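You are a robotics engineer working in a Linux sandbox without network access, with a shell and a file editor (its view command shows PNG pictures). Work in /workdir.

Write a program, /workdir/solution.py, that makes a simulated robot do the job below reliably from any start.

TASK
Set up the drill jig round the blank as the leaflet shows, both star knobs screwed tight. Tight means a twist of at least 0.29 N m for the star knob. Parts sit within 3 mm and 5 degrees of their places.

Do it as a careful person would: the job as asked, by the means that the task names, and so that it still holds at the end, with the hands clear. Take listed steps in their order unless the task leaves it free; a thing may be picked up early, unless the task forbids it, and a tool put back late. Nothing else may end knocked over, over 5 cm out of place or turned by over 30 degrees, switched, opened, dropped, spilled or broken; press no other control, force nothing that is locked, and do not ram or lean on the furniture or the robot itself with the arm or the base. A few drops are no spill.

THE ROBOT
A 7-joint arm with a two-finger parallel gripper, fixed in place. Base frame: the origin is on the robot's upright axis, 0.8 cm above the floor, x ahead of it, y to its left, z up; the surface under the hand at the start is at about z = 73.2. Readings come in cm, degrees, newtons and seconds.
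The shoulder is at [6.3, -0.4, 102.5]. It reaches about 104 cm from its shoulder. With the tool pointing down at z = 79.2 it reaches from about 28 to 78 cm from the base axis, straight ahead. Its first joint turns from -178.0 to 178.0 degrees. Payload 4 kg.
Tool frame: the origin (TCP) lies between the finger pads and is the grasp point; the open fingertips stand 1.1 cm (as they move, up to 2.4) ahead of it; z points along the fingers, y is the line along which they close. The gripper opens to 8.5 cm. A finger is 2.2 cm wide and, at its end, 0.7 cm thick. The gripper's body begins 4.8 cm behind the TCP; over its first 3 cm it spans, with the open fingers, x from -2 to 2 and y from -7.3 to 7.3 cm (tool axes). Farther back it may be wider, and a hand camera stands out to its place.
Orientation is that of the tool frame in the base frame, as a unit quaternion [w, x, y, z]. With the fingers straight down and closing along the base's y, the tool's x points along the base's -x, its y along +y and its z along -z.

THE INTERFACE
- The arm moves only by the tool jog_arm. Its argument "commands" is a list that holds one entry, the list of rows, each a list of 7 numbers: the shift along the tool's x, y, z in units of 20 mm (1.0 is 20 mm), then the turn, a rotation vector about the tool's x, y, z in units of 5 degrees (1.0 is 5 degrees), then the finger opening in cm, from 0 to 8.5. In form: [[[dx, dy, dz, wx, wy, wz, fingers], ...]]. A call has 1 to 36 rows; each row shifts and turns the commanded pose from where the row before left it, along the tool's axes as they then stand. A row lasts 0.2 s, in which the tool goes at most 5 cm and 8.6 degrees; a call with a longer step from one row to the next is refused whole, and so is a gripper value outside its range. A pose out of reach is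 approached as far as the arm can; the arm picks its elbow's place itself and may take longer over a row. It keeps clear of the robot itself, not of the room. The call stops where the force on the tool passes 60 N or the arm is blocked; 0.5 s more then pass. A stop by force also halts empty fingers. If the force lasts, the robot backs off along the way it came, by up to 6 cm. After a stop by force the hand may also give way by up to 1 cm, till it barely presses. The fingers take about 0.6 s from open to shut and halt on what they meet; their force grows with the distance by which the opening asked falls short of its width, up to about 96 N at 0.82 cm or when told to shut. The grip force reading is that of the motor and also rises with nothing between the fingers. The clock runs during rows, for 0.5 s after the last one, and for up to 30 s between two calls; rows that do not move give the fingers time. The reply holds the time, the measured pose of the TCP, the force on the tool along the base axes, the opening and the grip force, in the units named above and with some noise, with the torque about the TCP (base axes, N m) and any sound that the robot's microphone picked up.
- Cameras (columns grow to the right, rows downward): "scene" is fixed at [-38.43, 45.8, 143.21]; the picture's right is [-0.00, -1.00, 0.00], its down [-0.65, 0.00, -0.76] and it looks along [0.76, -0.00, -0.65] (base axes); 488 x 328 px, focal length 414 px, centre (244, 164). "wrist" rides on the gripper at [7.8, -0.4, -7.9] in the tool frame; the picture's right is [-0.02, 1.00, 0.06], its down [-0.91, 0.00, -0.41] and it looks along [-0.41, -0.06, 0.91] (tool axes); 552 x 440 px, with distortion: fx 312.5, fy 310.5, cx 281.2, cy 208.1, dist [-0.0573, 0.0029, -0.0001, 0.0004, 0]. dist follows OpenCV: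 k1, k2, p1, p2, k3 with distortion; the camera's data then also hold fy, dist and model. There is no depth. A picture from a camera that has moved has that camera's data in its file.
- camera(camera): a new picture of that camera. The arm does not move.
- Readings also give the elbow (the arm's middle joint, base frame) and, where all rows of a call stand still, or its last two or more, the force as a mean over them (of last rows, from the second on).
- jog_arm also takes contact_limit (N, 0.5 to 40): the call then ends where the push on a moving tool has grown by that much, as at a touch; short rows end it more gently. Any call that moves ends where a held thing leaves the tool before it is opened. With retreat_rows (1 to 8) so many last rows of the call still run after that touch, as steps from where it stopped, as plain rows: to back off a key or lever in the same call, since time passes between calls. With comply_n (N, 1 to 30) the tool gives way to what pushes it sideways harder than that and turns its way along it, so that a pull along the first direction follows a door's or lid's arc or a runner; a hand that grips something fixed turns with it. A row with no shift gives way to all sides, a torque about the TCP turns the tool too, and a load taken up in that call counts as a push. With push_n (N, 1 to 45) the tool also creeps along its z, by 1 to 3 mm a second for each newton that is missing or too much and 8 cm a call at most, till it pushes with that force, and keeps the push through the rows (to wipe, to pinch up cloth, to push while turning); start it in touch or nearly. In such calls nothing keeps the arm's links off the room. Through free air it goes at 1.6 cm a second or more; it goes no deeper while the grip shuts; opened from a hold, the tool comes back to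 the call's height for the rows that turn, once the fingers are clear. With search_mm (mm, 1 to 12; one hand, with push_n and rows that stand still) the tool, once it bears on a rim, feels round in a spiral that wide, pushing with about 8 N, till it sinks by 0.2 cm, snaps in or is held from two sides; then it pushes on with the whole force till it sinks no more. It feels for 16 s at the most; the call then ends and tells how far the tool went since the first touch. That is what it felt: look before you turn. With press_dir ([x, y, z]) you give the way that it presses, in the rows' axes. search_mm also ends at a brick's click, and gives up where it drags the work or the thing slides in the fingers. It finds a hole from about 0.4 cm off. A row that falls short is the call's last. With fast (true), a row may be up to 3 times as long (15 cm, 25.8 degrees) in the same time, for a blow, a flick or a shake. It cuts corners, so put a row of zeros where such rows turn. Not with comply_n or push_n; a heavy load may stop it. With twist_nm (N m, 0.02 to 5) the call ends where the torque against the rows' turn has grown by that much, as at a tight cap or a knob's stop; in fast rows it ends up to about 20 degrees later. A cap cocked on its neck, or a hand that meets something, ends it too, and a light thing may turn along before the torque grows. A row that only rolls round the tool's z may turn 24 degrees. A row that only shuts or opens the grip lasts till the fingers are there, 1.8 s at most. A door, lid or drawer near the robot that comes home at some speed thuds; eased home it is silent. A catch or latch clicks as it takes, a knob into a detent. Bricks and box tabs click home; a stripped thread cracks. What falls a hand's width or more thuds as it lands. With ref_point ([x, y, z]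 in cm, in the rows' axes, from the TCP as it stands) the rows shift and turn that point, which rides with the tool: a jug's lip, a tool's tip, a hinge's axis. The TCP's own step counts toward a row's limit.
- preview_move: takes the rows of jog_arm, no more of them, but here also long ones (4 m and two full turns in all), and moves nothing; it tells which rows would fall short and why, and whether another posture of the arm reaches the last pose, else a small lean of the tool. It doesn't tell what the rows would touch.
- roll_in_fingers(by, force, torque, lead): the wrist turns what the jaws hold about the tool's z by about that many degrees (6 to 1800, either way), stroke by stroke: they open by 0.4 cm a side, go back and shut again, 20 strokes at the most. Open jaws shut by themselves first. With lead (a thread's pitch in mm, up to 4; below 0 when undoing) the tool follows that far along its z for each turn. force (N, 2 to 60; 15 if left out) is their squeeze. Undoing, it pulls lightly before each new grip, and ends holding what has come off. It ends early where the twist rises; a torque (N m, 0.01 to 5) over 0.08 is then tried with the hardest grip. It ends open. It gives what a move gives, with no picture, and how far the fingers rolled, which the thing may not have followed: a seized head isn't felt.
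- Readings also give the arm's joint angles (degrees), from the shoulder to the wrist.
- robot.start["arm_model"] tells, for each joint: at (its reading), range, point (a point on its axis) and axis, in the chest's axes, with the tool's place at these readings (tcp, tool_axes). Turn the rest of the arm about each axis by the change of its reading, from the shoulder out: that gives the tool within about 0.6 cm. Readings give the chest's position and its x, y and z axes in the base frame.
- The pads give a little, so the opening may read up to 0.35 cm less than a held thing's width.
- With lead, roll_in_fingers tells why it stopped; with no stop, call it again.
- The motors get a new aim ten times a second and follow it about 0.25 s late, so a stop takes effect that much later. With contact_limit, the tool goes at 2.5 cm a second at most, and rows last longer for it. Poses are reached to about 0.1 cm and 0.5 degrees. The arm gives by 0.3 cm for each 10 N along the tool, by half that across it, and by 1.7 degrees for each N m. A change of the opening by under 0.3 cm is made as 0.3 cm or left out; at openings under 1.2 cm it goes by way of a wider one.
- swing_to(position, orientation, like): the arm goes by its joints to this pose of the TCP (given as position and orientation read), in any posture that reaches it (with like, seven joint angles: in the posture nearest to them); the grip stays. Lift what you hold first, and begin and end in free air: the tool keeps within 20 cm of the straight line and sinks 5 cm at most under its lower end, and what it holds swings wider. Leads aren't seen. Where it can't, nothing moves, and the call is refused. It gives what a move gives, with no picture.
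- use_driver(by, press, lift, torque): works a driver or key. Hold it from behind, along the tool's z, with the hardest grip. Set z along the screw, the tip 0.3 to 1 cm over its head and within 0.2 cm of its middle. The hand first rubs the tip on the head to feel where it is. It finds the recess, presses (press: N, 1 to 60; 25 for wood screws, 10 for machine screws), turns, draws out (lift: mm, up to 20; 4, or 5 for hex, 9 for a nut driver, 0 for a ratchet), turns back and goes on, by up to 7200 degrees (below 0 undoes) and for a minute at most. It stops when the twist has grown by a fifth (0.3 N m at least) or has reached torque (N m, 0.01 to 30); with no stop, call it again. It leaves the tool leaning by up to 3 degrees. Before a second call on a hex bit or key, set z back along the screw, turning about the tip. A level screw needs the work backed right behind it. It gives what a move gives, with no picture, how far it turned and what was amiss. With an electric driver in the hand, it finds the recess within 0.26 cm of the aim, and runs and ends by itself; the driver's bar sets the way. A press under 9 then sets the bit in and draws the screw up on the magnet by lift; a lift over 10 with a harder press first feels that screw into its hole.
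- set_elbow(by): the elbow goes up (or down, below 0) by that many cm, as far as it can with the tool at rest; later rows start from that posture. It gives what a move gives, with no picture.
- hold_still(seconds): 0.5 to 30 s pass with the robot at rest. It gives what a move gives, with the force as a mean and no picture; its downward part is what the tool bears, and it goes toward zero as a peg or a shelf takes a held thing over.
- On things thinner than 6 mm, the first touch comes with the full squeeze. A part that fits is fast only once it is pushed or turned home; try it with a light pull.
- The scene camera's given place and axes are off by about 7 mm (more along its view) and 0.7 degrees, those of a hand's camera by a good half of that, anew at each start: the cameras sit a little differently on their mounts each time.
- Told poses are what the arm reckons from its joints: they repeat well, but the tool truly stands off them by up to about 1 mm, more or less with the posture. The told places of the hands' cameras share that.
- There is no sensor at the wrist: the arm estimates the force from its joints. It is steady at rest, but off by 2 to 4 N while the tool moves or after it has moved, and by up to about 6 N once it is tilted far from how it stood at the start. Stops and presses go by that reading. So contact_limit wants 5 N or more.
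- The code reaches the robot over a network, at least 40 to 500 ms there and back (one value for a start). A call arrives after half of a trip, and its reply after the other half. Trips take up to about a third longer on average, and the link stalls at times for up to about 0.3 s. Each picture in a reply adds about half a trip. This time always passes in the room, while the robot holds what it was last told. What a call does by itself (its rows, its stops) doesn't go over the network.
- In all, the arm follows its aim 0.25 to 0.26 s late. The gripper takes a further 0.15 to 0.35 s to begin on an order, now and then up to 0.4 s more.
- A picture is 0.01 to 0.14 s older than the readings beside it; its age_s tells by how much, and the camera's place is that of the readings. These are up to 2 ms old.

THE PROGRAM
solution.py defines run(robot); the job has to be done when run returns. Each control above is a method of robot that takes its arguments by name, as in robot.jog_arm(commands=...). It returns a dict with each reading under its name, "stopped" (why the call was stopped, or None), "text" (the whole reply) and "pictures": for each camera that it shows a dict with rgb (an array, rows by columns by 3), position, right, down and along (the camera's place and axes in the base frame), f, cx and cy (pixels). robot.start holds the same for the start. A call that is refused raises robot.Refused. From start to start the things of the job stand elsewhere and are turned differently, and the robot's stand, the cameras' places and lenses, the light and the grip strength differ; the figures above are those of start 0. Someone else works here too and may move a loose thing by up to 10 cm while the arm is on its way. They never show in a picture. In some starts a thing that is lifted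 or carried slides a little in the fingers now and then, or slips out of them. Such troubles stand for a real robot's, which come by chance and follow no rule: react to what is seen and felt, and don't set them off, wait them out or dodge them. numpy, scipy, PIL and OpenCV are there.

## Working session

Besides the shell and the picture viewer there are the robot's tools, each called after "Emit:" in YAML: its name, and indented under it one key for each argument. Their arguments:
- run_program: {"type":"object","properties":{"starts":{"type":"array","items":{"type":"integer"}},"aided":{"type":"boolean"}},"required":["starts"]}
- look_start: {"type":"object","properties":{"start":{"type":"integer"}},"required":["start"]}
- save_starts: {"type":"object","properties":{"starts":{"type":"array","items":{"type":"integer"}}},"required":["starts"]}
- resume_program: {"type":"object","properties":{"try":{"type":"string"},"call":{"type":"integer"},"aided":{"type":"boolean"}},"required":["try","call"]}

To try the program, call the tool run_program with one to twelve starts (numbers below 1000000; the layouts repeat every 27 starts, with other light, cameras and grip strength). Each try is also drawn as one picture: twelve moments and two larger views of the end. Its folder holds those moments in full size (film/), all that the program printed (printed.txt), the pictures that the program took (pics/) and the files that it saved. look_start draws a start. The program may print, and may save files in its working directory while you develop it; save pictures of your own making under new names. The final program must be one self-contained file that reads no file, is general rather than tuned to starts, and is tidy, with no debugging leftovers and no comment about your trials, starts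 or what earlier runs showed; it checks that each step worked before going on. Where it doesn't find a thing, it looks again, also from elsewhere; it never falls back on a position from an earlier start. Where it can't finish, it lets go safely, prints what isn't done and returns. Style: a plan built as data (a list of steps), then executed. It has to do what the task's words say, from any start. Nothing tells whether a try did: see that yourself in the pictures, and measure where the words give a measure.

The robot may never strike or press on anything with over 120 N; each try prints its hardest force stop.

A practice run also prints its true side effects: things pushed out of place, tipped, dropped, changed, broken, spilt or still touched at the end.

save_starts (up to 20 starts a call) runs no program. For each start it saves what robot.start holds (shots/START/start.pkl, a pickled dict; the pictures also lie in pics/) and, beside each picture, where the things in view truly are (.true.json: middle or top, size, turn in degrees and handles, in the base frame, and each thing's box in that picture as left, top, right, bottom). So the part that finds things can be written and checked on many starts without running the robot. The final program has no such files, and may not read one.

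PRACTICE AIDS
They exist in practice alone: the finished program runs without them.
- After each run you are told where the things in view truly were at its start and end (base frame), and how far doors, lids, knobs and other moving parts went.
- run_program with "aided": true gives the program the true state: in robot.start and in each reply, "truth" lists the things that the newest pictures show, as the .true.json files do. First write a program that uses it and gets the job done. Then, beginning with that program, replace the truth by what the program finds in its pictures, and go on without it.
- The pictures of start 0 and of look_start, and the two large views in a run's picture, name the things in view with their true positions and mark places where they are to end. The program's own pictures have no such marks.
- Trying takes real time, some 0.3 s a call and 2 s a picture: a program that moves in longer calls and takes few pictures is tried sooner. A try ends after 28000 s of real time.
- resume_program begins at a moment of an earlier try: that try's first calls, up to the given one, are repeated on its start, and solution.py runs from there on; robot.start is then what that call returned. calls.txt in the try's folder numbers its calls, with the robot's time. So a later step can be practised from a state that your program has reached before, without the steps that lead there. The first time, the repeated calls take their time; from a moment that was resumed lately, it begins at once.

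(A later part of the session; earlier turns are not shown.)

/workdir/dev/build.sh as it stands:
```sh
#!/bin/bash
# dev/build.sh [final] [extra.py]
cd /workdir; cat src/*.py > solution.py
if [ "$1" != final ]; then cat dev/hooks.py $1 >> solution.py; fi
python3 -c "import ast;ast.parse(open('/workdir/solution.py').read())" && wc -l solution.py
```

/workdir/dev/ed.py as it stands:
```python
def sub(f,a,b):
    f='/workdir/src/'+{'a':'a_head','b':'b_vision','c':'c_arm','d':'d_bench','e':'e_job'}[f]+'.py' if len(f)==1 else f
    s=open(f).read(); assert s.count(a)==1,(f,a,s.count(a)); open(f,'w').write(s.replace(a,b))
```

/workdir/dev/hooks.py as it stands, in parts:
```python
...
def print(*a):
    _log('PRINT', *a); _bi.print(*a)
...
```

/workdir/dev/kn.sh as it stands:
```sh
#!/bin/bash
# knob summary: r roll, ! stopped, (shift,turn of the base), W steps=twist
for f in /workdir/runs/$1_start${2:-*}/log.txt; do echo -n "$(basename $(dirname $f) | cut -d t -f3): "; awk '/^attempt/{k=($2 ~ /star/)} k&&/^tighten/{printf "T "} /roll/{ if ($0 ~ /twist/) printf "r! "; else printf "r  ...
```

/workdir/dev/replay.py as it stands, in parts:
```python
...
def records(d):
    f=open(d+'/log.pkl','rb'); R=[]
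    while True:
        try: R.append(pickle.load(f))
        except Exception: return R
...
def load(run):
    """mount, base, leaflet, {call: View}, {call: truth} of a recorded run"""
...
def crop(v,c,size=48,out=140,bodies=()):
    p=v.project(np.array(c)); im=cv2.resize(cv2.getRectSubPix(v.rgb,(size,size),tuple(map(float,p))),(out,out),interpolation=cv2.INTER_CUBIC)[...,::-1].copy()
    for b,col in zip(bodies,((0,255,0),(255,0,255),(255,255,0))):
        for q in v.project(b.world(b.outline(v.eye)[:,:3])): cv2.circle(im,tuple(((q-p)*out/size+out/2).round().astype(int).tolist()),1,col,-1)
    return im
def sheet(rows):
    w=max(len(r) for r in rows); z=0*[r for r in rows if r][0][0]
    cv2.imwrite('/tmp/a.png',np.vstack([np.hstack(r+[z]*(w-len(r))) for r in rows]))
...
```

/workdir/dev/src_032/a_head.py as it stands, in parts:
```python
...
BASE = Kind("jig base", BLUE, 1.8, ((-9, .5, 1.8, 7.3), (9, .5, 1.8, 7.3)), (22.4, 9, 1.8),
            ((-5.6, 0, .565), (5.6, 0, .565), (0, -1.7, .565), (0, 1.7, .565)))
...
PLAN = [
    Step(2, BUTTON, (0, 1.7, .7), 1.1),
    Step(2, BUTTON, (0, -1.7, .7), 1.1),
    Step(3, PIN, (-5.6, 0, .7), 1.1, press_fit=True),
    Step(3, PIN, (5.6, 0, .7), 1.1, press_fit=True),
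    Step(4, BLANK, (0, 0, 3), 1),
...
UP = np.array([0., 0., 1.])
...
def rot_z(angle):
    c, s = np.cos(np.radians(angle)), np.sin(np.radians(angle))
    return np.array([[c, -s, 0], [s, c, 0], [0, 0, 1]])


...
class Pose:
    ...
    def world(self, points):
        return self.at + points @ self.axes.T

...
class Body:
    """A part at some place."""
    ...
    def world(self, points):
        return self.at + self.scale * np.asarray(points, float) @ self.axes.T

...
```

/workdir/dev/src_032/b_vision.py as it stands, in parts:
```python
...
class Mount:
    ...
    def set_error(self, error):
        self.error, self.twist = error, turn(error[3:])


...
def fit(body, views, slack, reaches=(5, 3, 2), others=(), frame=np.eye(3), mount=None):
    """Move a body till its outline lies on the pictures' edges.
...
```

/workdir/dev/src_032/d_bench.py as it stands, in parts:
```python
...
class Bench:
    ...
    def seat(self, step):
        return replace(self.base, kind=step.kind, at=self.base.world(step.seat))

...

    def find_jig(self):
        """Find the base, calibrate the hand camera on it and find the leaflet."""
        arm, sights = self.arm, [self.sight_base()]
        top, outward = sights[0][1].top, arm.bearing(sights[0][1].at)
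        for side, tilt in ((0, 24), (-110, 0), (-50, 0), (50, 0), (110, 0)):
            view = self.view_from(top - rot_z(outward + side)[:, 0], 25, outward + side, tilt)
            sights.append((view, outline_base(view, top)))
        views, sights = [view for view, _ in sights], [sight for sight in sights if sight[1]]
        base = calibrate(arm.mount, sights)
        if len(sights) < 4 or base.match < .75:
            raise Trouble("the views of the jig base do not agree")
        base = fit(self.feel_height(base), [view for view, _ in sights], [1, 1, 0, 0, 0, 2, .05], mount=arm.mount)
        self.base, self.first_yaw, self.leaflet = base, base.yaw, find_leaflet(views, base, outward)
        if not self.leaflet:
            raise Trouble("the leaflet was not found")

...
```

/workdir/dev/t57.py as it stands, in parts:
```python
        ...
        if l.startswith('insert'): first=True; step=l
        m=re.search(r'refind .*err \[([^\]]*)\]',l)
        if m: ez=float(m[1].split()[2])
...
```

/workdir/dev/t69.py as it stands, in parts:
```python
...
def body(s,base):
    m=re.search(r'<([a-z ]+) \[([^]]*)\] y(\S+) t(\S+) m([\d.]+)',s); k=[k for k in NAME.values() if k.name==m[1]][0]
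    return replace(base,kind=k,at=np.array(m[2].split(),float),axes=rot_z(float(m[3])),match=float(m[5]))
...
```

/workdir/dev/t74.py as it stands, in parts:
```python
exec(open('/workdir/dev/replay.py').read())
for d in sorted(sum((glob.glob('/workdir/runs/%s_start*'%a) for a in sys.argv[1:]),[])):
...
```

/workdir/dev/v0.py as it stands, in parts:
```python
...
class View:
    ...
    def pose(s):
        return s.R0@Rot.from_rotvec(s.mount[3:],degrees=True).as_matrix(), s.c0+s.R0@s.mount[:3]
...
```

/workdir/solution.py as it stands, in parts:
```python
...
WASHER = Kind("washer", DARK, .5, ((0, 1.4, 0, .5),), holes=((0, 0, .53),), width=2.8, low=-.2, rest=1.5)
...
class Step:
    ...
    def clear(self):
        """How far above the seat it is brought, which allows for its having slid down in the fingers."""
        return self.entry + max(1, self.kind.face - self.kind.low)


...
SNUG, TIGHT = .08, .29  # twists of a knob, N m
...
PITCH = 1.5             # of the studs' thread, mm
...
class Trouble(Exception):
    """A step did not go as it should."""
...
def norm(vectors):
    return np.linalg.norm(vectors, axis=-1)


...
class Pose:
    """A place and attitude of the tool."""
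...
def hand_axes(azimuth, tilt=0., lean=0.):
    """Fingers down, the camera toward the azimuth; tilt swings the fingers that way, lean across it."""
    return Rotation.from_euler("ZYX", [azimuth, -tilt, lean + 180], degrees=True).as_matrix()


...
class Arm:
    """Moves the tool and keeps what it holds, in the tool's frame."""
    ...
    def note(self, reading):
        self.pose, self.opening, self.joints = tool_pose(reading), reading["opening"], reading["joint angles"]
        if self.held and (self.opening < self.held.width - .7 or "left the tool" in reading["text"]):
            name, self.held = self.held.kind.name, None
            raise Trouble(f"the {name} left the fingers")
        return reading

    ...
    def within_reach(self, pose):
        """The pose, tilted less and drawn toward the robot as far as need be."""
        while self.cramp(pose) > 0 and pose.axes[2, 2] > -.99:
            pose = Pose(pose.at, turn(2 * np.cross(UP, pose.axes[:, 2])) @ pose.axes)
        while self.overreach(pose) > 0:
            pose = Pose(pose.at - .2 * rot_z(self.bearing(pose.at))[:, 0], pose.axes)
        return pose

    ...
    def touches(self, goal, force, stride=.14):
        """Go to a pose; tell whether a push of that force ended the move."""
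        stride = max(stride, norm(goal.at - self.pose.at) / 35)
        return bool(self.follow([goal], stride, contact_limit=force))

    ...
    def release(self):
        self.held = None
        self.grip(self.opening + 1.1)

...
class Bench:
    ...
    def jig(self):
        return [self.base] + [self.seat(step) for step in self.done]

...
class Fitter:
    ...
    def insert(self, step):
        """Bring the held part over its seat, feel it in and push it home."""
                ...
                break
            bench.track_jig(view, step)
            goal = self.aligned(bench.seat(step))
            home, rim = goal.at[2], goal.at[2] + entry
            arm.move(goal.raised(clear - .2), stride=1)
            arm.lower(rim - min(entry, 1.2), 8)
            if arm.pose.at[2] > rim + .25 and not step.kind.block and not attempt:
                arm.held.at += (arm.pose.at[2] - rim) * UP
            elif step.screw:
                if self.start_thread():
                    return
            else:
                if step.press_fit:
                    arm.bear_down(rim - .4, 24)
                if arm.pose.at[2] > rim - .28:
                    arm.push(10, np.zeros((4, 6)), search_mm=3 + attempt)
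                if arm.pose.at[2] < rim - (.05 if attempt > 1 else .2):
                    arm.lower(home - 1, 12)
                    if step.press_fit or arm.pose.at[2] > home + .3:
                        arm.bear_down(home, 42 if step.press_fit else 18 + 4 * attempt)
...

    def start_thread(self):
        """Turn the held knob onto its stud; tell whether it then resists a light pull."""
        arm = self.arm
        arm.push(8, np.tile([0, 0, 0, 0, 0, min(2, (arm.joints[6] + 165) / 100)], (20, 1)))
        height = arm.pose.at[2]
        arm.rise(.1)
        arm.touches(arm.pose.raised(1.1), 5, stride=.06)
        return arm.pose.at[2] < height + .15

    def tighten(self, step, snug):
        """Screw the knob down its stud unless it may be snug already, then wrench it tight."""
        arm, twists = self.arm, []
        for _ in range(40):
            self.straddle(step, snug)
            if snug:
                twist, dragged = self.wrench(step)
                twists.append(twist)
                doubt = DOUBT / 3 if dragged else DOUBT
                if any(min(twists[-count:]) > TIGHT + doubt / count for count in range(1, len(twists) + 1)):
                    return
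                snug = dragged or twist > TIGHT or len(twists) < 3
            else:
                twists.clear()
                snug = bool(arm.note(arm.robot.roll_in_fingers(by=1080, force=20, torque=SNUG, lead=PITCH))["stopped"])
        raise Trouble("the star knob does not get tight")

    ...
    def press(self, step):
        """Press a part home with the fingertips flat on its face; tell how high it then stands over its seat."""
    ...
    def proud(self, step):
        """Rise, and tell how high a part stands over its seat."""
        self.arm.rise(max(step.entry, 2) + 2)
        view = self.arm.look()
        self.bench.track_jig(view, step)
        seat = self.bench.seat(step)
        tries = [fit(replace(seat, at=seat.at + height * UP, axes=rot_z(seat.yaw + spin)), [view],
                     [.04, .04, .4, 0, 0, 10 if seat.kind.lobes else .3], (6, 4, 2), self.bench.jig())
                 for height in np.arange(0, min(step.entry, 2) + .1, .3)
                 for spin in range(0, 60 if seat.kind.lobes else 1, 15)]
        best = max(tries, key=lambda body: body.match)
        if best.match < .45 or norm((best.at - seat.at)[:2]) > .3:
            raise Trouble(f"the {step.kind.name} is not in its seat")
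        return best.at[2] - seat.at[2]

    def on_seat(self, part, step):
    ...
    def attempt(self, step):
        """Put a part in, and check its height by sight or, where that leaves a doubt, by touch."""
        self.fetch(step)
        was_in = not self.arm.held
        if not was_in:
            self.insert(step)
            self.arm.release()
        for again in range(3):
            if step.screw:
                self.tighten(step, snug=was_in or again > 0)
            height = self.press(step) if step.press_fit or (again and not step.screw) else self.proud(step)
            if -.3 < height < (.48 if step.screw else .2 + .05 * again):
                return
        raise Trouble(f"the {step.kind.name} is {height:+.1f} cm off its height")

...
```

```bash
cd /workdir; dev/kn.sh 033 | cut -c1-900; n=$(grep -n "is not in its seat" runs/033_start294/log.txt | head -1 | cut -d: -f1); sed -n "$((n-18)),$((n+45))p" runs/033_start294/log.txt | grep -v "see_jig" | cut -c1-175 | sed 's/jog_ //; s/J\[.*//; s/view #13:washer => //; s/t0.0 //; s/M\[[^]]*\]//; s/as was.*/STOP/' | grep -v "g8.5"
```

```text
275: T r r r! W12=0.29 W11=0.71 h-0.01 | [the star knob left the fingers.] T (0.4,1) r r r! W8=0.09 W8=0.49 W10=0.83 (0.8,2) h0.06 | 
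283: T r r r! W17=0.79 h-0.13 | T r r r! W8=0.17 W12=0.71 h0.07 | 
284: T r r r! W8=0.15 W13=0.72 h0.09 | T r! W8=0.01 W8=0.07 W8=0.09 r! W8=-0.00 W8=0.02 W8=0.03 r! W8=-0.00 W8=0.06 W8=0.06 r! W8=0.09 W8=0.11 W8=-0.00 r! W8=-0.00 W8=0.03 W8=0.05 r! W8=-0.00 W8=0.04 W8=0.04 r! W8=0.11 W8=0.03 W8=0.07 r! W8=0.12 W8=0.09 W8=0.04 r! W8=-0.00 W8=0.06 W8=-0.00 r! W8=0.03 W8=0.01 W8=-0.00 [the star knob does not get tight.] T W8=-0.00 W8=0.08 W8=0.07 r! W8=0.08 W8=0.07 W8=0.03 r! W8=0.04 W8=0.04 W8=0.04 r! W8=0.12 W17=0.72 h-0.06 | 
285: T r r r! W8=0.06 W8=0.81 h0.11 | T r r r! W8=0.13 W12=0.71 h0.17 | 
286: T r r r! W14=0.44 W3=0.79 h0.18 | T r r r! W15=0.81 h0.02 | 
287: T r r r! W8=0.06 W9=0.79 h0.13 | T r r r! W8=0.13 W10=0.73 h0.14 | 
288: T r r r! W17=0.70 h0.07 | T r r r! W18=0.43 W9=0.75 h0.17 | 
289: T r r r! W8=0.05 W18=0.67 h0.04 | T (0.8,-2) r r r! W8=0.20 W15=0.41 W4=0.76 h0.04 | 
290: T r r r! W11=0.22 W17=0.59D (0.7,-4) h0.03 | T r r r! W8=0.15 W8=0.25 W10=0.74 h0.08 | 
291: T r r r! W8=0.12 W8=0.72 h-0.02 | T r r r! W8=0.04 W7=0.70 h0.22 | 
292: T r r r! W18=0.57 W18=0.61 h-0.11 | [the star knob left the fingers.] T (0.5,3) W8=0.01 W8=-0.00 W8=0.00 r r r! W8=0.05 W18=0.60 h0.21 | 
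294: 
    294 t534 n8 g4.0 {'contact_limit': 12} -> <[57.48  2.94 77.83] [ 9.52  0.2  -0.36]> F[1. 1. 1.]  op4.05/0    
    295 t536 n1 g0.0  -> <[57.48  2.93 77.94] [ 9.52  0.2  -0.36]> F[1. 1. 1.]  op2.73/61    
  close_on <washer [57.48  2.83 75.62] y0.0 m0.84> => None <washer [-0.03 -0.    2.32] y9.5 t179.8 m0.84>
insert #13:washer
    296 t544 n36 g0.0  -> <[59.27 37.44 84.29] [54.15  0.41  0.3 ]> F[-1.  1.  0.]  op2.73/61    
    297 t545 n5 g0.0  -> <[54.53 40.92 84.62] [59.23  0.31  0.09]> F[0. 1. 1.]  op2.73/60    
    298 pic 55
  see_held view => True <washer [ 0.03 -0.    2.32] y9.5 t179.8 m0.70><washer [54.55 40.96 82.3 ] y49.7 t0.1 m0.70>
  track_jig None <jig base [57.57 32.66 74.08] y109.7 m0.90>
    299 t546 n1 g0.0  -> <[54.63 40.8  84.17] [59.23  0.31  0.09]> F[0. 1. 2.]  op2.73/61    
    300 t550 n14 g0.0 {'contact_limit': 8} -> <[54.63 40.88 82.33] [59.23  0.31  0.09]> F[0. 1. 1.]  op2.73/61    
    301 t552 n10 g0.0 {'contact_limit': 12} -> <[54.63 40.88 82.18] [59.23  0.31  0.09]> F[-0.  0.  1.]  op2.73/60  STOP
    302 t553 n1 g3.8  -> <[54.63 40.88 82.17] [59.23  0.31  0.09]> F[0. 0. 0.]  op3.88/0    
    303 t554 n3 g3.8  -> <[54.61 40.84 86.18] [59.23  0.31  0.09]> F[-1.  1.  1.]  op3.88/0    
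    304 pic 56
  track_jig None <jig base [57.51 32.83 74.08] y109.9 m0.94>
PRINT Picture 8 of the leaflet: the washer is not in its seat.
let_go
    305 t556 n3 g3.8  -> <[54.62 40.83 92.09] [59.33  0.31  0.09]> F[-1.  0. -1.]  op3.88/0    
    307 pic 57
    309 pic 58
    311 pic 59
    313 pic 60
    315 pic 61
    317 pic 62
    319 pic 63
    321 pic 64
    323 pic 65
    324 t602 set_ n1 g0.0 {'by': 30} -> <[55.18 39.85 92.67] [-59.75   0.07  -0.36]> F[-1.  1. -0.]  op8.53/0   SHORT 
    326 pic 66
    328 pic 67
  inspect <washer [54.63 40.86 79.84] y-0.0 t2.0 m0.90> => <washer [54.62 40.88 79.81] y154.2 m0.93> 
  survey => None 
     <star knob [43.62 55.44 74.08] y38.2 m0.84>
     <star knob [50.45  1.98 74.08] y64.6 m0.81>
     <washer [54.62 40.88 79.81] y154.2 m0.93>
attempt #13:washer
    329 t622 n13 g4.0  -> <[54.58 41.12 82.95] [62.16  0.26 -0.02]> F[0. 1. 0.]  op4.08/0    
    330 t624 n3 g4.0  -> <[54.51 41.18 86.95] [62.16  0.26 -0.02]> F[ 0.  0. -1.]  op4.08/0    
    331 pic 68
  track_jig None <jig base [57.48 32.85 74.08] y109.9 m0.93>
PRINT Picture 8 of the leaflet: the washer is not in its seat.
let_go
    332 t625 n3 g4.0  -> <[54.52 41.15 92.02] [62.16  0.16  0.04]> F[-0.  1.  1.]  op4.08/0    
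    334 pic 69
    336 pic 70
    338 pic 71
```

```bash
cd /workdir; ls -ld --time-style=full-iso runs/033_start284/log.txt runs/033_start283/log.txt dev/src_032 | cut -c25-; cat > dev/t75.py <<'E'
exec(open('/workdir/dev/replay.py').read())
import re
run='033/294'; m,base,lf,table,ks,Z,T,R=load(run)
L=[l for l in open('/workdir/runs/033_start294/log.txt') if 'find_jig' in l][0]; print(L)
m.set_error(np.array(re.findall(r'\[([^\]]*)\]',L)[-1].split(),float)); sc=float(re.search(r' s([0-9.]+)',L)[1])
rows=[]
for c,at in ((304,[57.51,32.83,74.08]),(331,[57.48,32.85,74.08])):
    b=Body(BASE,np.array(at),rot_z(109.9),sc); S=lambda s: replace(b,kind=s.kind,at=b.world(s.seat)); seat=S(PLAN[13]); jig=[b]+[S(s) for s in PLAN[:13]]; v=Z[c]
    tr=[fit(replace(seat,at=seat.at+h*UP),[v],[.04,.04,.4,0,0,.3],(6,4,2),jig) for h in np.arange(0,1.6,.3)]
    print([((t.at-seat.at).round(2).tolist(),round(float(t.match),2)) for t in tr])
    rows.append(crop(v,seat.top,160,640,[seat,max(tr,key=lambda t:t.match)]))
sheet([rows])
E
python3 dev/t75.py; m=$(grep -n "^insert #15" runs/033_start284/log.txt | head -1 | cut -d: -f1); sed -n "$((m-2)),$((m+22))p" runs/033_start284/log.txt | grep -v " pic \|see_jig" | cut -c1-200 | sed 's/jog_ //; s/view #15:star knob => //; s/t0.0 //; s/as was.*/STOP/'; python3 - <<'E'
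exec(open('/workdir/dev/replay.py').read())
R=records('/workdir/runs/033_start284')
for i,(n,k,o) in enumerate(R):
    if n=='roll_in_fingers': print(i,round(o['t']-R[i-1][2]['t'],1),np.array(o['position']),o['fingers rolled'],o['strokes'],o['stopped'],np.round(o['joint angles']))
E
```

```text
   4096 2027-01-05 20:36:51.289307096 +0000 dev/src_032
  83661 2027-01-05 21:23:43.656057080 +0000 runs/033_start283/log.txt
 287537 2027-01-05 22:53:27.620877288 +0000 runs/033_start284/log.txt
  find_jig => None <jig base [57.5  32.66 74.08] y109.8 t0.0 m0.98> s0.974 [ 0.16  0.48 -0.43 -0.15  0.07  0.  ]

[([0.02, -0.02, 0.22], 0.3), ([0.03, -0.02, 0.29], 0.31), ([0.03, -0.02, 0.33], 0.28), ([0.03, -0.01, 0.38], 0.29), ([0.01, -0.0, 0.94], 0.21), ([0.0, -0.0, 1.64], 0.33)]
[([0.02, -0.01, 0.23], 0.28), ([0.02, -0.01, 0.32], 0.28), ([0.03, -0.01, 0.4], 0.29), ([0.03, -0.0, 0.44], 0.26), ([0.02, -0.01, 1.14], 0.28), ([0.03, -0.01, 1.18], 0.26)]
    483 t997 n1 g0.0  -> <[ 7.52 70.04 77.97] [80.42  4.32 -0.05]> F[-0.  2.  2.] M[-0.11 -0.01  0.02] op3.80/76    J[ 86  66  -9  45  10  66 -13]
  close_on <star knob [ 7.49 70.05 74.08] y57.1 m0.81> => None <star knob [-0.29 -0.    3.88] y23.4 t175.7 m0.81>
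insert #15:star knob
    484 t1002 n23 g0.0  -> <[30.17 69.19 86.05] [86.99  3.97  0.19]> F[ 0. -1. -1.] M[0.01 0.01 0.01] op3.80/76    J[ 69  72 -12  16  10  88  15]
  see_held view => True <star knob [-0.35 -0.01  3.88] y22.8 t175.7 m0.67><star knob [30.14 69.12 82.15] y64.3 t0.4 m0.67>
  track_jig None <jig base [36.45 63.31 74.08] y136.2 m0.84>
    486 t1004 n1 g0.0  -> <[30.25 69.37 86.07] [86.91  3.97  0.19]> F[0. 0. 0.] M[-0.15  0.15 -0.03] op3.80/75    J[ 69  73 -12  14  10  89  15]
    487 t1007 n15 g0.0 {'contact_limit': 8} -> <[30.18 69.3  84.82] [87.02  4.31 -0.46]> F[-2. -6.  0.] M[-0.03 -0.28  0.1 ] op3.80/76  STOP
    488 t1013 n20 g0.0 {'push_n': 8} -> <[30.28 69.19 84.62] [-92.14  -4.16   1.46]> F[-3. -8. 10.] M[-0.05 -0.74  0.16] op3.76/68    J[  72   70    6   22   -6   83 -162]
    489 t1014 n1 g0.0  -> <[30.29 69.2  84.62] [-92.14  -4.16   1.3 ]> F[-3. -9.  7.] M[-0.01 -0.77  0.  ] op3.76/68    J[  72   70    6   22   -6   84 -162]
    490 t1017 n19 g0.0 {'contact_limit': 5} -> <[30.29 69.2  84.61] [-92.15  -3.99   1.14]> F[-3. -6.  3.] M[ 0.15 -0.33  0.07] op3.76/68  STOP
  start_thread => True 
    491 t1019 n1 g4.9  -> <[30.28 69.2  84.61] [-92.14  -4.     1.3 ]> F[1. 0. 1.] M[0.   0.07 0.07] op4.91/0    J[  72   70    6   22   -6   84 -162]
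tighten #15:star knob
    492 t1020 n1 g5.1  -> <[30.28 69.21 88.84] [-92.27  -4.79  -0.01]> F[ 1. -0.  0.] M[0.08 0.3  0.12] op5.20/0    J[  71   70    6   14   -7   91 -162]
  track_jig None <jig base [36.47 63.42 74.08] y135.6 m0.84>
    494 t1022 n1 g5.1  -> <[30.27 69.4  87.15] [-92.13  -4.32   1.46]> F[ 1. -0. -1.] M[0.09 0.23 0.18] op5.20/0    J[  71   70    6   17   -6   88 -162]
    495 t1024 n7 g5.1 {'contact_limit': 12} -> <[30.28 69.36 84.  ] [-92.15  -3.67   1.31]> F[ 2. -0.  0.] M[0.06 0.32 0.01] op5.20/0    J[  72   72    6   20   -6   84 -162]
    496 t1048 roll n1 g0.0 {'by': 1080, 'force': 20, 'torque': 0.08, 'lead': 1.5} -> <[30.28 69.4  84.02] [53.63  3.49  0.29]> F[1. 1. 0.] M[-0.17  0.24  0.04] op5.33/0 the twist at the wrist rose to 
    497 t1050 n2 g5.1  -> <[30.21 69.24 88.89] [53.47  5.34  1.42]> F[ 1. -0. -1.] M[0.13 0.26 0.  ] op5.00/0    J[ 70  68  -5  19   5  87 -18]
    498 t1052 n6 g5.1  -> <[30.27 69.25 88.8 ] [96.44  4.82 -2.47]> F[ 0.  0. -0.] M[-0.09  0.03  0.06] op5.00/0    J[70 68 -8 19  8 87 24]
392 69.1 [42.58 57.32 83.91] 730.0 5 None [  63.   63.   21.   40.  -19.   79. -161.]
397 65.2 [42.56 57.29 83.8 ] 720.0 5 None [  64.   63.   22.   42.  -20.   78. -161.]
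402 55.8 [42.59 57.31 83.95] 424.0 5 the twist at the wrist rose to the torque asked for [56. 63. -7. 41.  6. 77. -7.]
496 24.5 [30.28 69.4  84.02] 24.0 2 the twist at the wrist rose to the torque asked for [ 70.  73.  -4.  17.   5.  87. -18.]
597 15.0 [30.3  69.42 84.16] 23.0 2 the twist at the wrist rose to the torque asked for [ 71.  73.  -2.  16.   3.  87. -34.]
698 14.3 [30.27 69.43 84.03] 13.0 2 the twist at the wrist rose to the torque asked for [ 71.  73.  -1.  17.   3.  87. -29.]
799 31.4 [30.2  69.34 84.15] 180.0 4 the twist at the wrist rose to the torque asked for [70. 72. -8. 19.  8. 86. -3.]
900 16.3 [30.23 69.38 83.88] 30.0 2 the twist at the wrist rose to the torque asked for [ 71.  74.  -2.  14.   3.  88. -40.]
1001 14.5 [30.18 69.34 84.1 ] 27.0 2 the twist at the wrist rose to the torque asked for [ 71.  74.  -1.  15.   2.  88. -28.]
1102 15.2 [30.15 69.35 84.07] 24.0 2 the twist at the wrist rose to the torque asked for [ 71.  73.   0.  18.   1.  86. -31.]
1203 19.6 [30.19 69.47 84.13] 66.0 2 the twist at the wrist rose to the torque asked for [ 71.  75.   0.  11.   2.  91. -19.]
1304 17.3 [29.95 69.22 84.12] 36.0 2 the twist at the wrist rose to the torque asked for [ 72.  73.   3.  16.  -1.  88. -44.]
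1405 14.8 [30.01 69.3  84.16] 20.0 2 the twist at the wrist rose to the torque asked for [ 72.  73.   2.  16.  -0.  88. -30.]
1628 16.6 [29.89 69.12 84.14] 56.0 2 the twist at the wrist rose to the torque asked for [ 73.  77.  23.   8. -21.  94. -55.]
1729 54.2 [29.46 68.75 84.03] 375.0 5 the twist at the wrist rose to the torque asked for [71. 71.  0. 21.  0. 85. 37.]
1830 47.1 [29.02 68.36 84.22] 276.0 5 the twist at the wrist rose to the torque asked for [ 70.  75. -11.  12.  11.  92.  75.]
```

View /tmp/a.png

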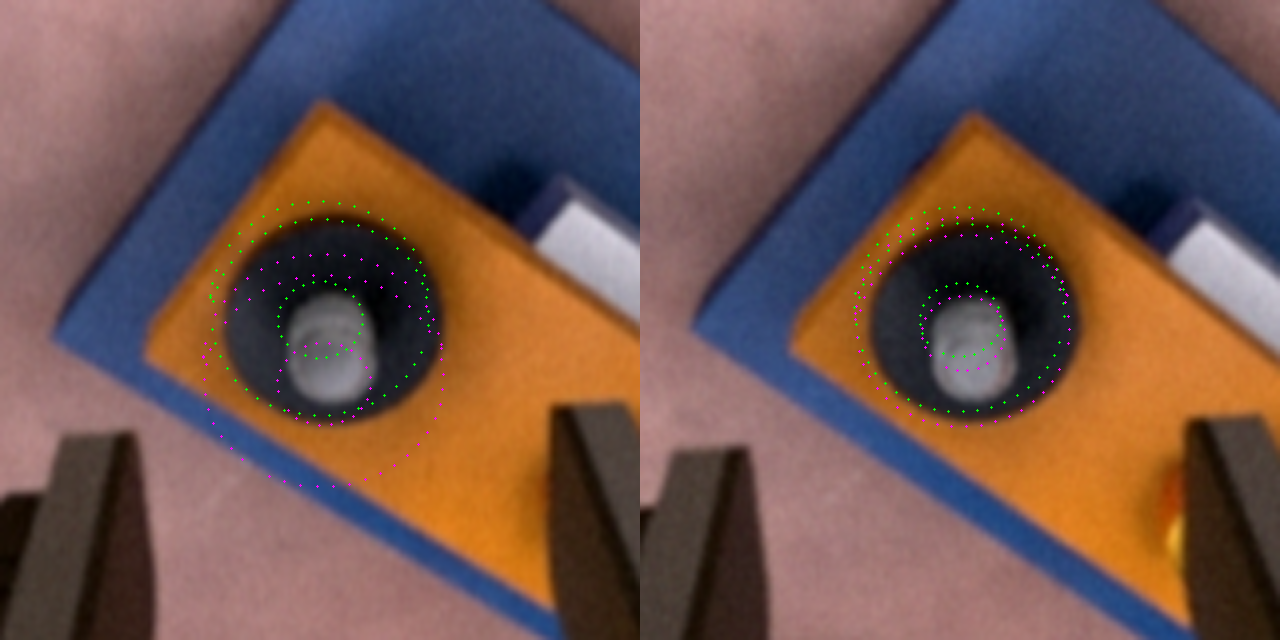

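```bash
cd /workdir; cat > /tmp/e.py <<'E'
exec(open('dev/ed.py').read())
sub('e','''        tries = [fit(replace(seat, at=seat.at + height * UP, axes=rot_z(seat.yaw + spin)), [view],
                     [.04, .04, .4, 0, 0, 10 if seat.kind.lobes else .3], (6, 4, 2), self.bench.jig())
                 for height in np.arange(0, min(step.entry, 2) + .1, .3)
                 for spin in range(0, 60 if seat.kind.lobes else 1, 15)]
        best = max(tries, key=lambda body: body.match)
        if best.match < .45 or norm((best.at - seat.at)[:2]) > .3:
            raise Trouble(f"the {step.kind.name} is not in its seat")
        return best.at[2] - seat.at[2]
''','''        heights, spins = np.arange(0, min(step.entry, 2) + .1, .3), range(0, 60 if seat.kind.lobes else 1, 15)
        for sides in ((0,), (-.17, 0, .17)):
            tries = [fit(replace(seat, at=seat.at + shift, axes=rot_z(seat.yaw + spin)), [view],
                         [.04, .04, .4, 0, 0, 10 if seat.kind.lobes else .3], (6, 4, 2), self.bench.jig())
                     for *shift, spin in product(sides, sides, heights, spins)]
            best = max(tries, key=lambda body: body.match)
            if best.match > .45 and norm((best.at - seat.at)[:2]) < .35:
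                return best.at[2] - seat.at[2]
        raise Trouble(f"the {step.kind.name} is not in its seat")
''')
sub('e','''            self.insert(step)
            self.arm.release()
''','''            self.insert(step)
            if step.kind is WASHER:
                self.draw_near()
            self.arm.release()
''')
sub('e','''            if step.screw:
                self.tighten(step, snug=was_in or again > 0)
            height = self.press(step) if step.press_fit or (again and not step.screw) else self.proud(step)
''','''            in_doubt = was_in or again > 0
            if step.screw:
                self.tighten(step, snug=in_doubt)
            height = self.press(step) if step.press_fit or (in_doubt and not step.screw) else self.proud(step)
''')
sub('e','''    def start_thread(self):
''','''    def draw_near(self):
        """If the arm is too short to stand upright over a knob, draw the jig in by the washer held on that stud."""
        arm, bench, start = self.arm, self.bench, self.arm.pose.at
        upright = Pose(start + 3 * UP, hand_axes(0))
        shift = arm.within_reach(upright).at - upright.at
        if norm(shift) > .3:
            arm.touches(Pose(start + shift * min(1, 2.5 / norm(shift)), arm.pose.axes), 25)
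            bench.base = replace(bench.base, at=bench.base.at + (arm.pose.at - start) * [1, 1, 0])

    def start_thread(self):
''')
sub('e','''        arm, twists = self.arm, []
        for _ in range(40):''','''        arm, twists, rolled = self.arm, [], 0
        for _ in range(40):''')
sub('e','''                snug = dragged or twist > TIGHT or len(twists) < 3
            else:
                twists.clear()
                snug = bool(arm.note(arm.robot.roll_in_fingers(by=1080, force=20, torque=SNUG, lead=PITCH))["stopped"])
''','''                well_down = rolled / 3600 * PITCH > step.entry / 2
                snug = dragged or twist > TIGHT or (well_down and len(twists) < 3)
            else:
                reading = arm.note(arm.robot.roll_in_fingers(by=1080, force=20, torque=SNUG, lead=PITCH))
                snug, twists, rolled = bool(reading["stopped"]), [], rolled + reading["fingers rolled"]
''')
E
python3 /tmp/e.py; dev/build.sh final; cat >> dev/t75.py <<'E'
for c,at in ((304,[57.51,32.83,74.08]),(331,[57.48,32.85,74.08])):
    b=Body(BASE,np.array(at),rot_z(109.9),sc); seat=S(PLAN[13]); jig=[b]+[S(s) for s in PLAN[:13]]; v=Z[c]; sides=(-.17,0,.17)
    t=max([fit(replace(seat,at=seat.at+sh),[v],[.04,.04,.4,0,0,.3],(6,4,2),jig) for *sh,sp in product(sides,sides,np.arange(0,1.6,.3),(0,))],key=lambda t:t.match); print('wide',(t.at-seat.at).round(2),t.match)
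R=records('/workdir/runs/033_start284')
class Rb: start=dec(R[0][2])
a=Arm(Rb); u=Pose(np.array([30.25,69.35,82.2+3]),hand_axes(0)); print('shift',a.within_reach(u).at-u.at)
import glob; n=miss=0
for d in glob.glob('/workdir/runs/03[023]_start*'):
    for l in open(d+'/log.txt'):
        if ' roll ' in l: n+=1; miss+=not re.search(r' -?\d+\.0 +(SHORT )?J\[',l)
print(n,'rolls',miss,'without a rolled reading')
E
python3 dev/t75.py | tail -4; cat dev/t13.py | head -20; python3 -m pyflakes solution.py 2>&1 | head; awk 'length>125' solution.py | wc -l
```

```text
1820 solution.py
wide [ 0.04 -0.2   0.01] 0.7252068373567091
wide [ 0.15 -0.16  0.24] 0.6932294104155197
shift [-0.73 -2.08  0.  ]
247 rolls 0 without a rolled reading
exec(open('/workdir/dev/fake.py').read())
for i in (map(int,sys.argv[1:]) if sys.argv[1:] else range(27)):
    r,f=make(i); b=f.bench; t0=time.time(); out=[]
    for step in PLAN:
        if any(p.kind is step.kind for p in b.loose):
            f.notes=[]
            try: f.fetch(step); f.insert(step)
            except (Trouble,r.Refused) as e: f.notes.append('TROUBLE %s'%e); f.arm.held=None; r.trace.clear()
            n=[x for x in f.notes if x not in('t0','t4','t8','t3','t7')]
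            if n: out.append(step.kind.name.split()[-1]+':'+','.join(n))
        b.done.append(step)
    print(i,' | '.join(out),'%.0fs cpu %.0fs'%(r.t,time.time()-t0),flush=True)
python3.13: No module named pyflakes
0
```

```bash
cd /workdir; rm -rf dev/src_034; cp -r src dev/src_034; cp solution.py dev/final_034.py; grep -c "DEV HOOKS" solution.py
```

```text
0
```

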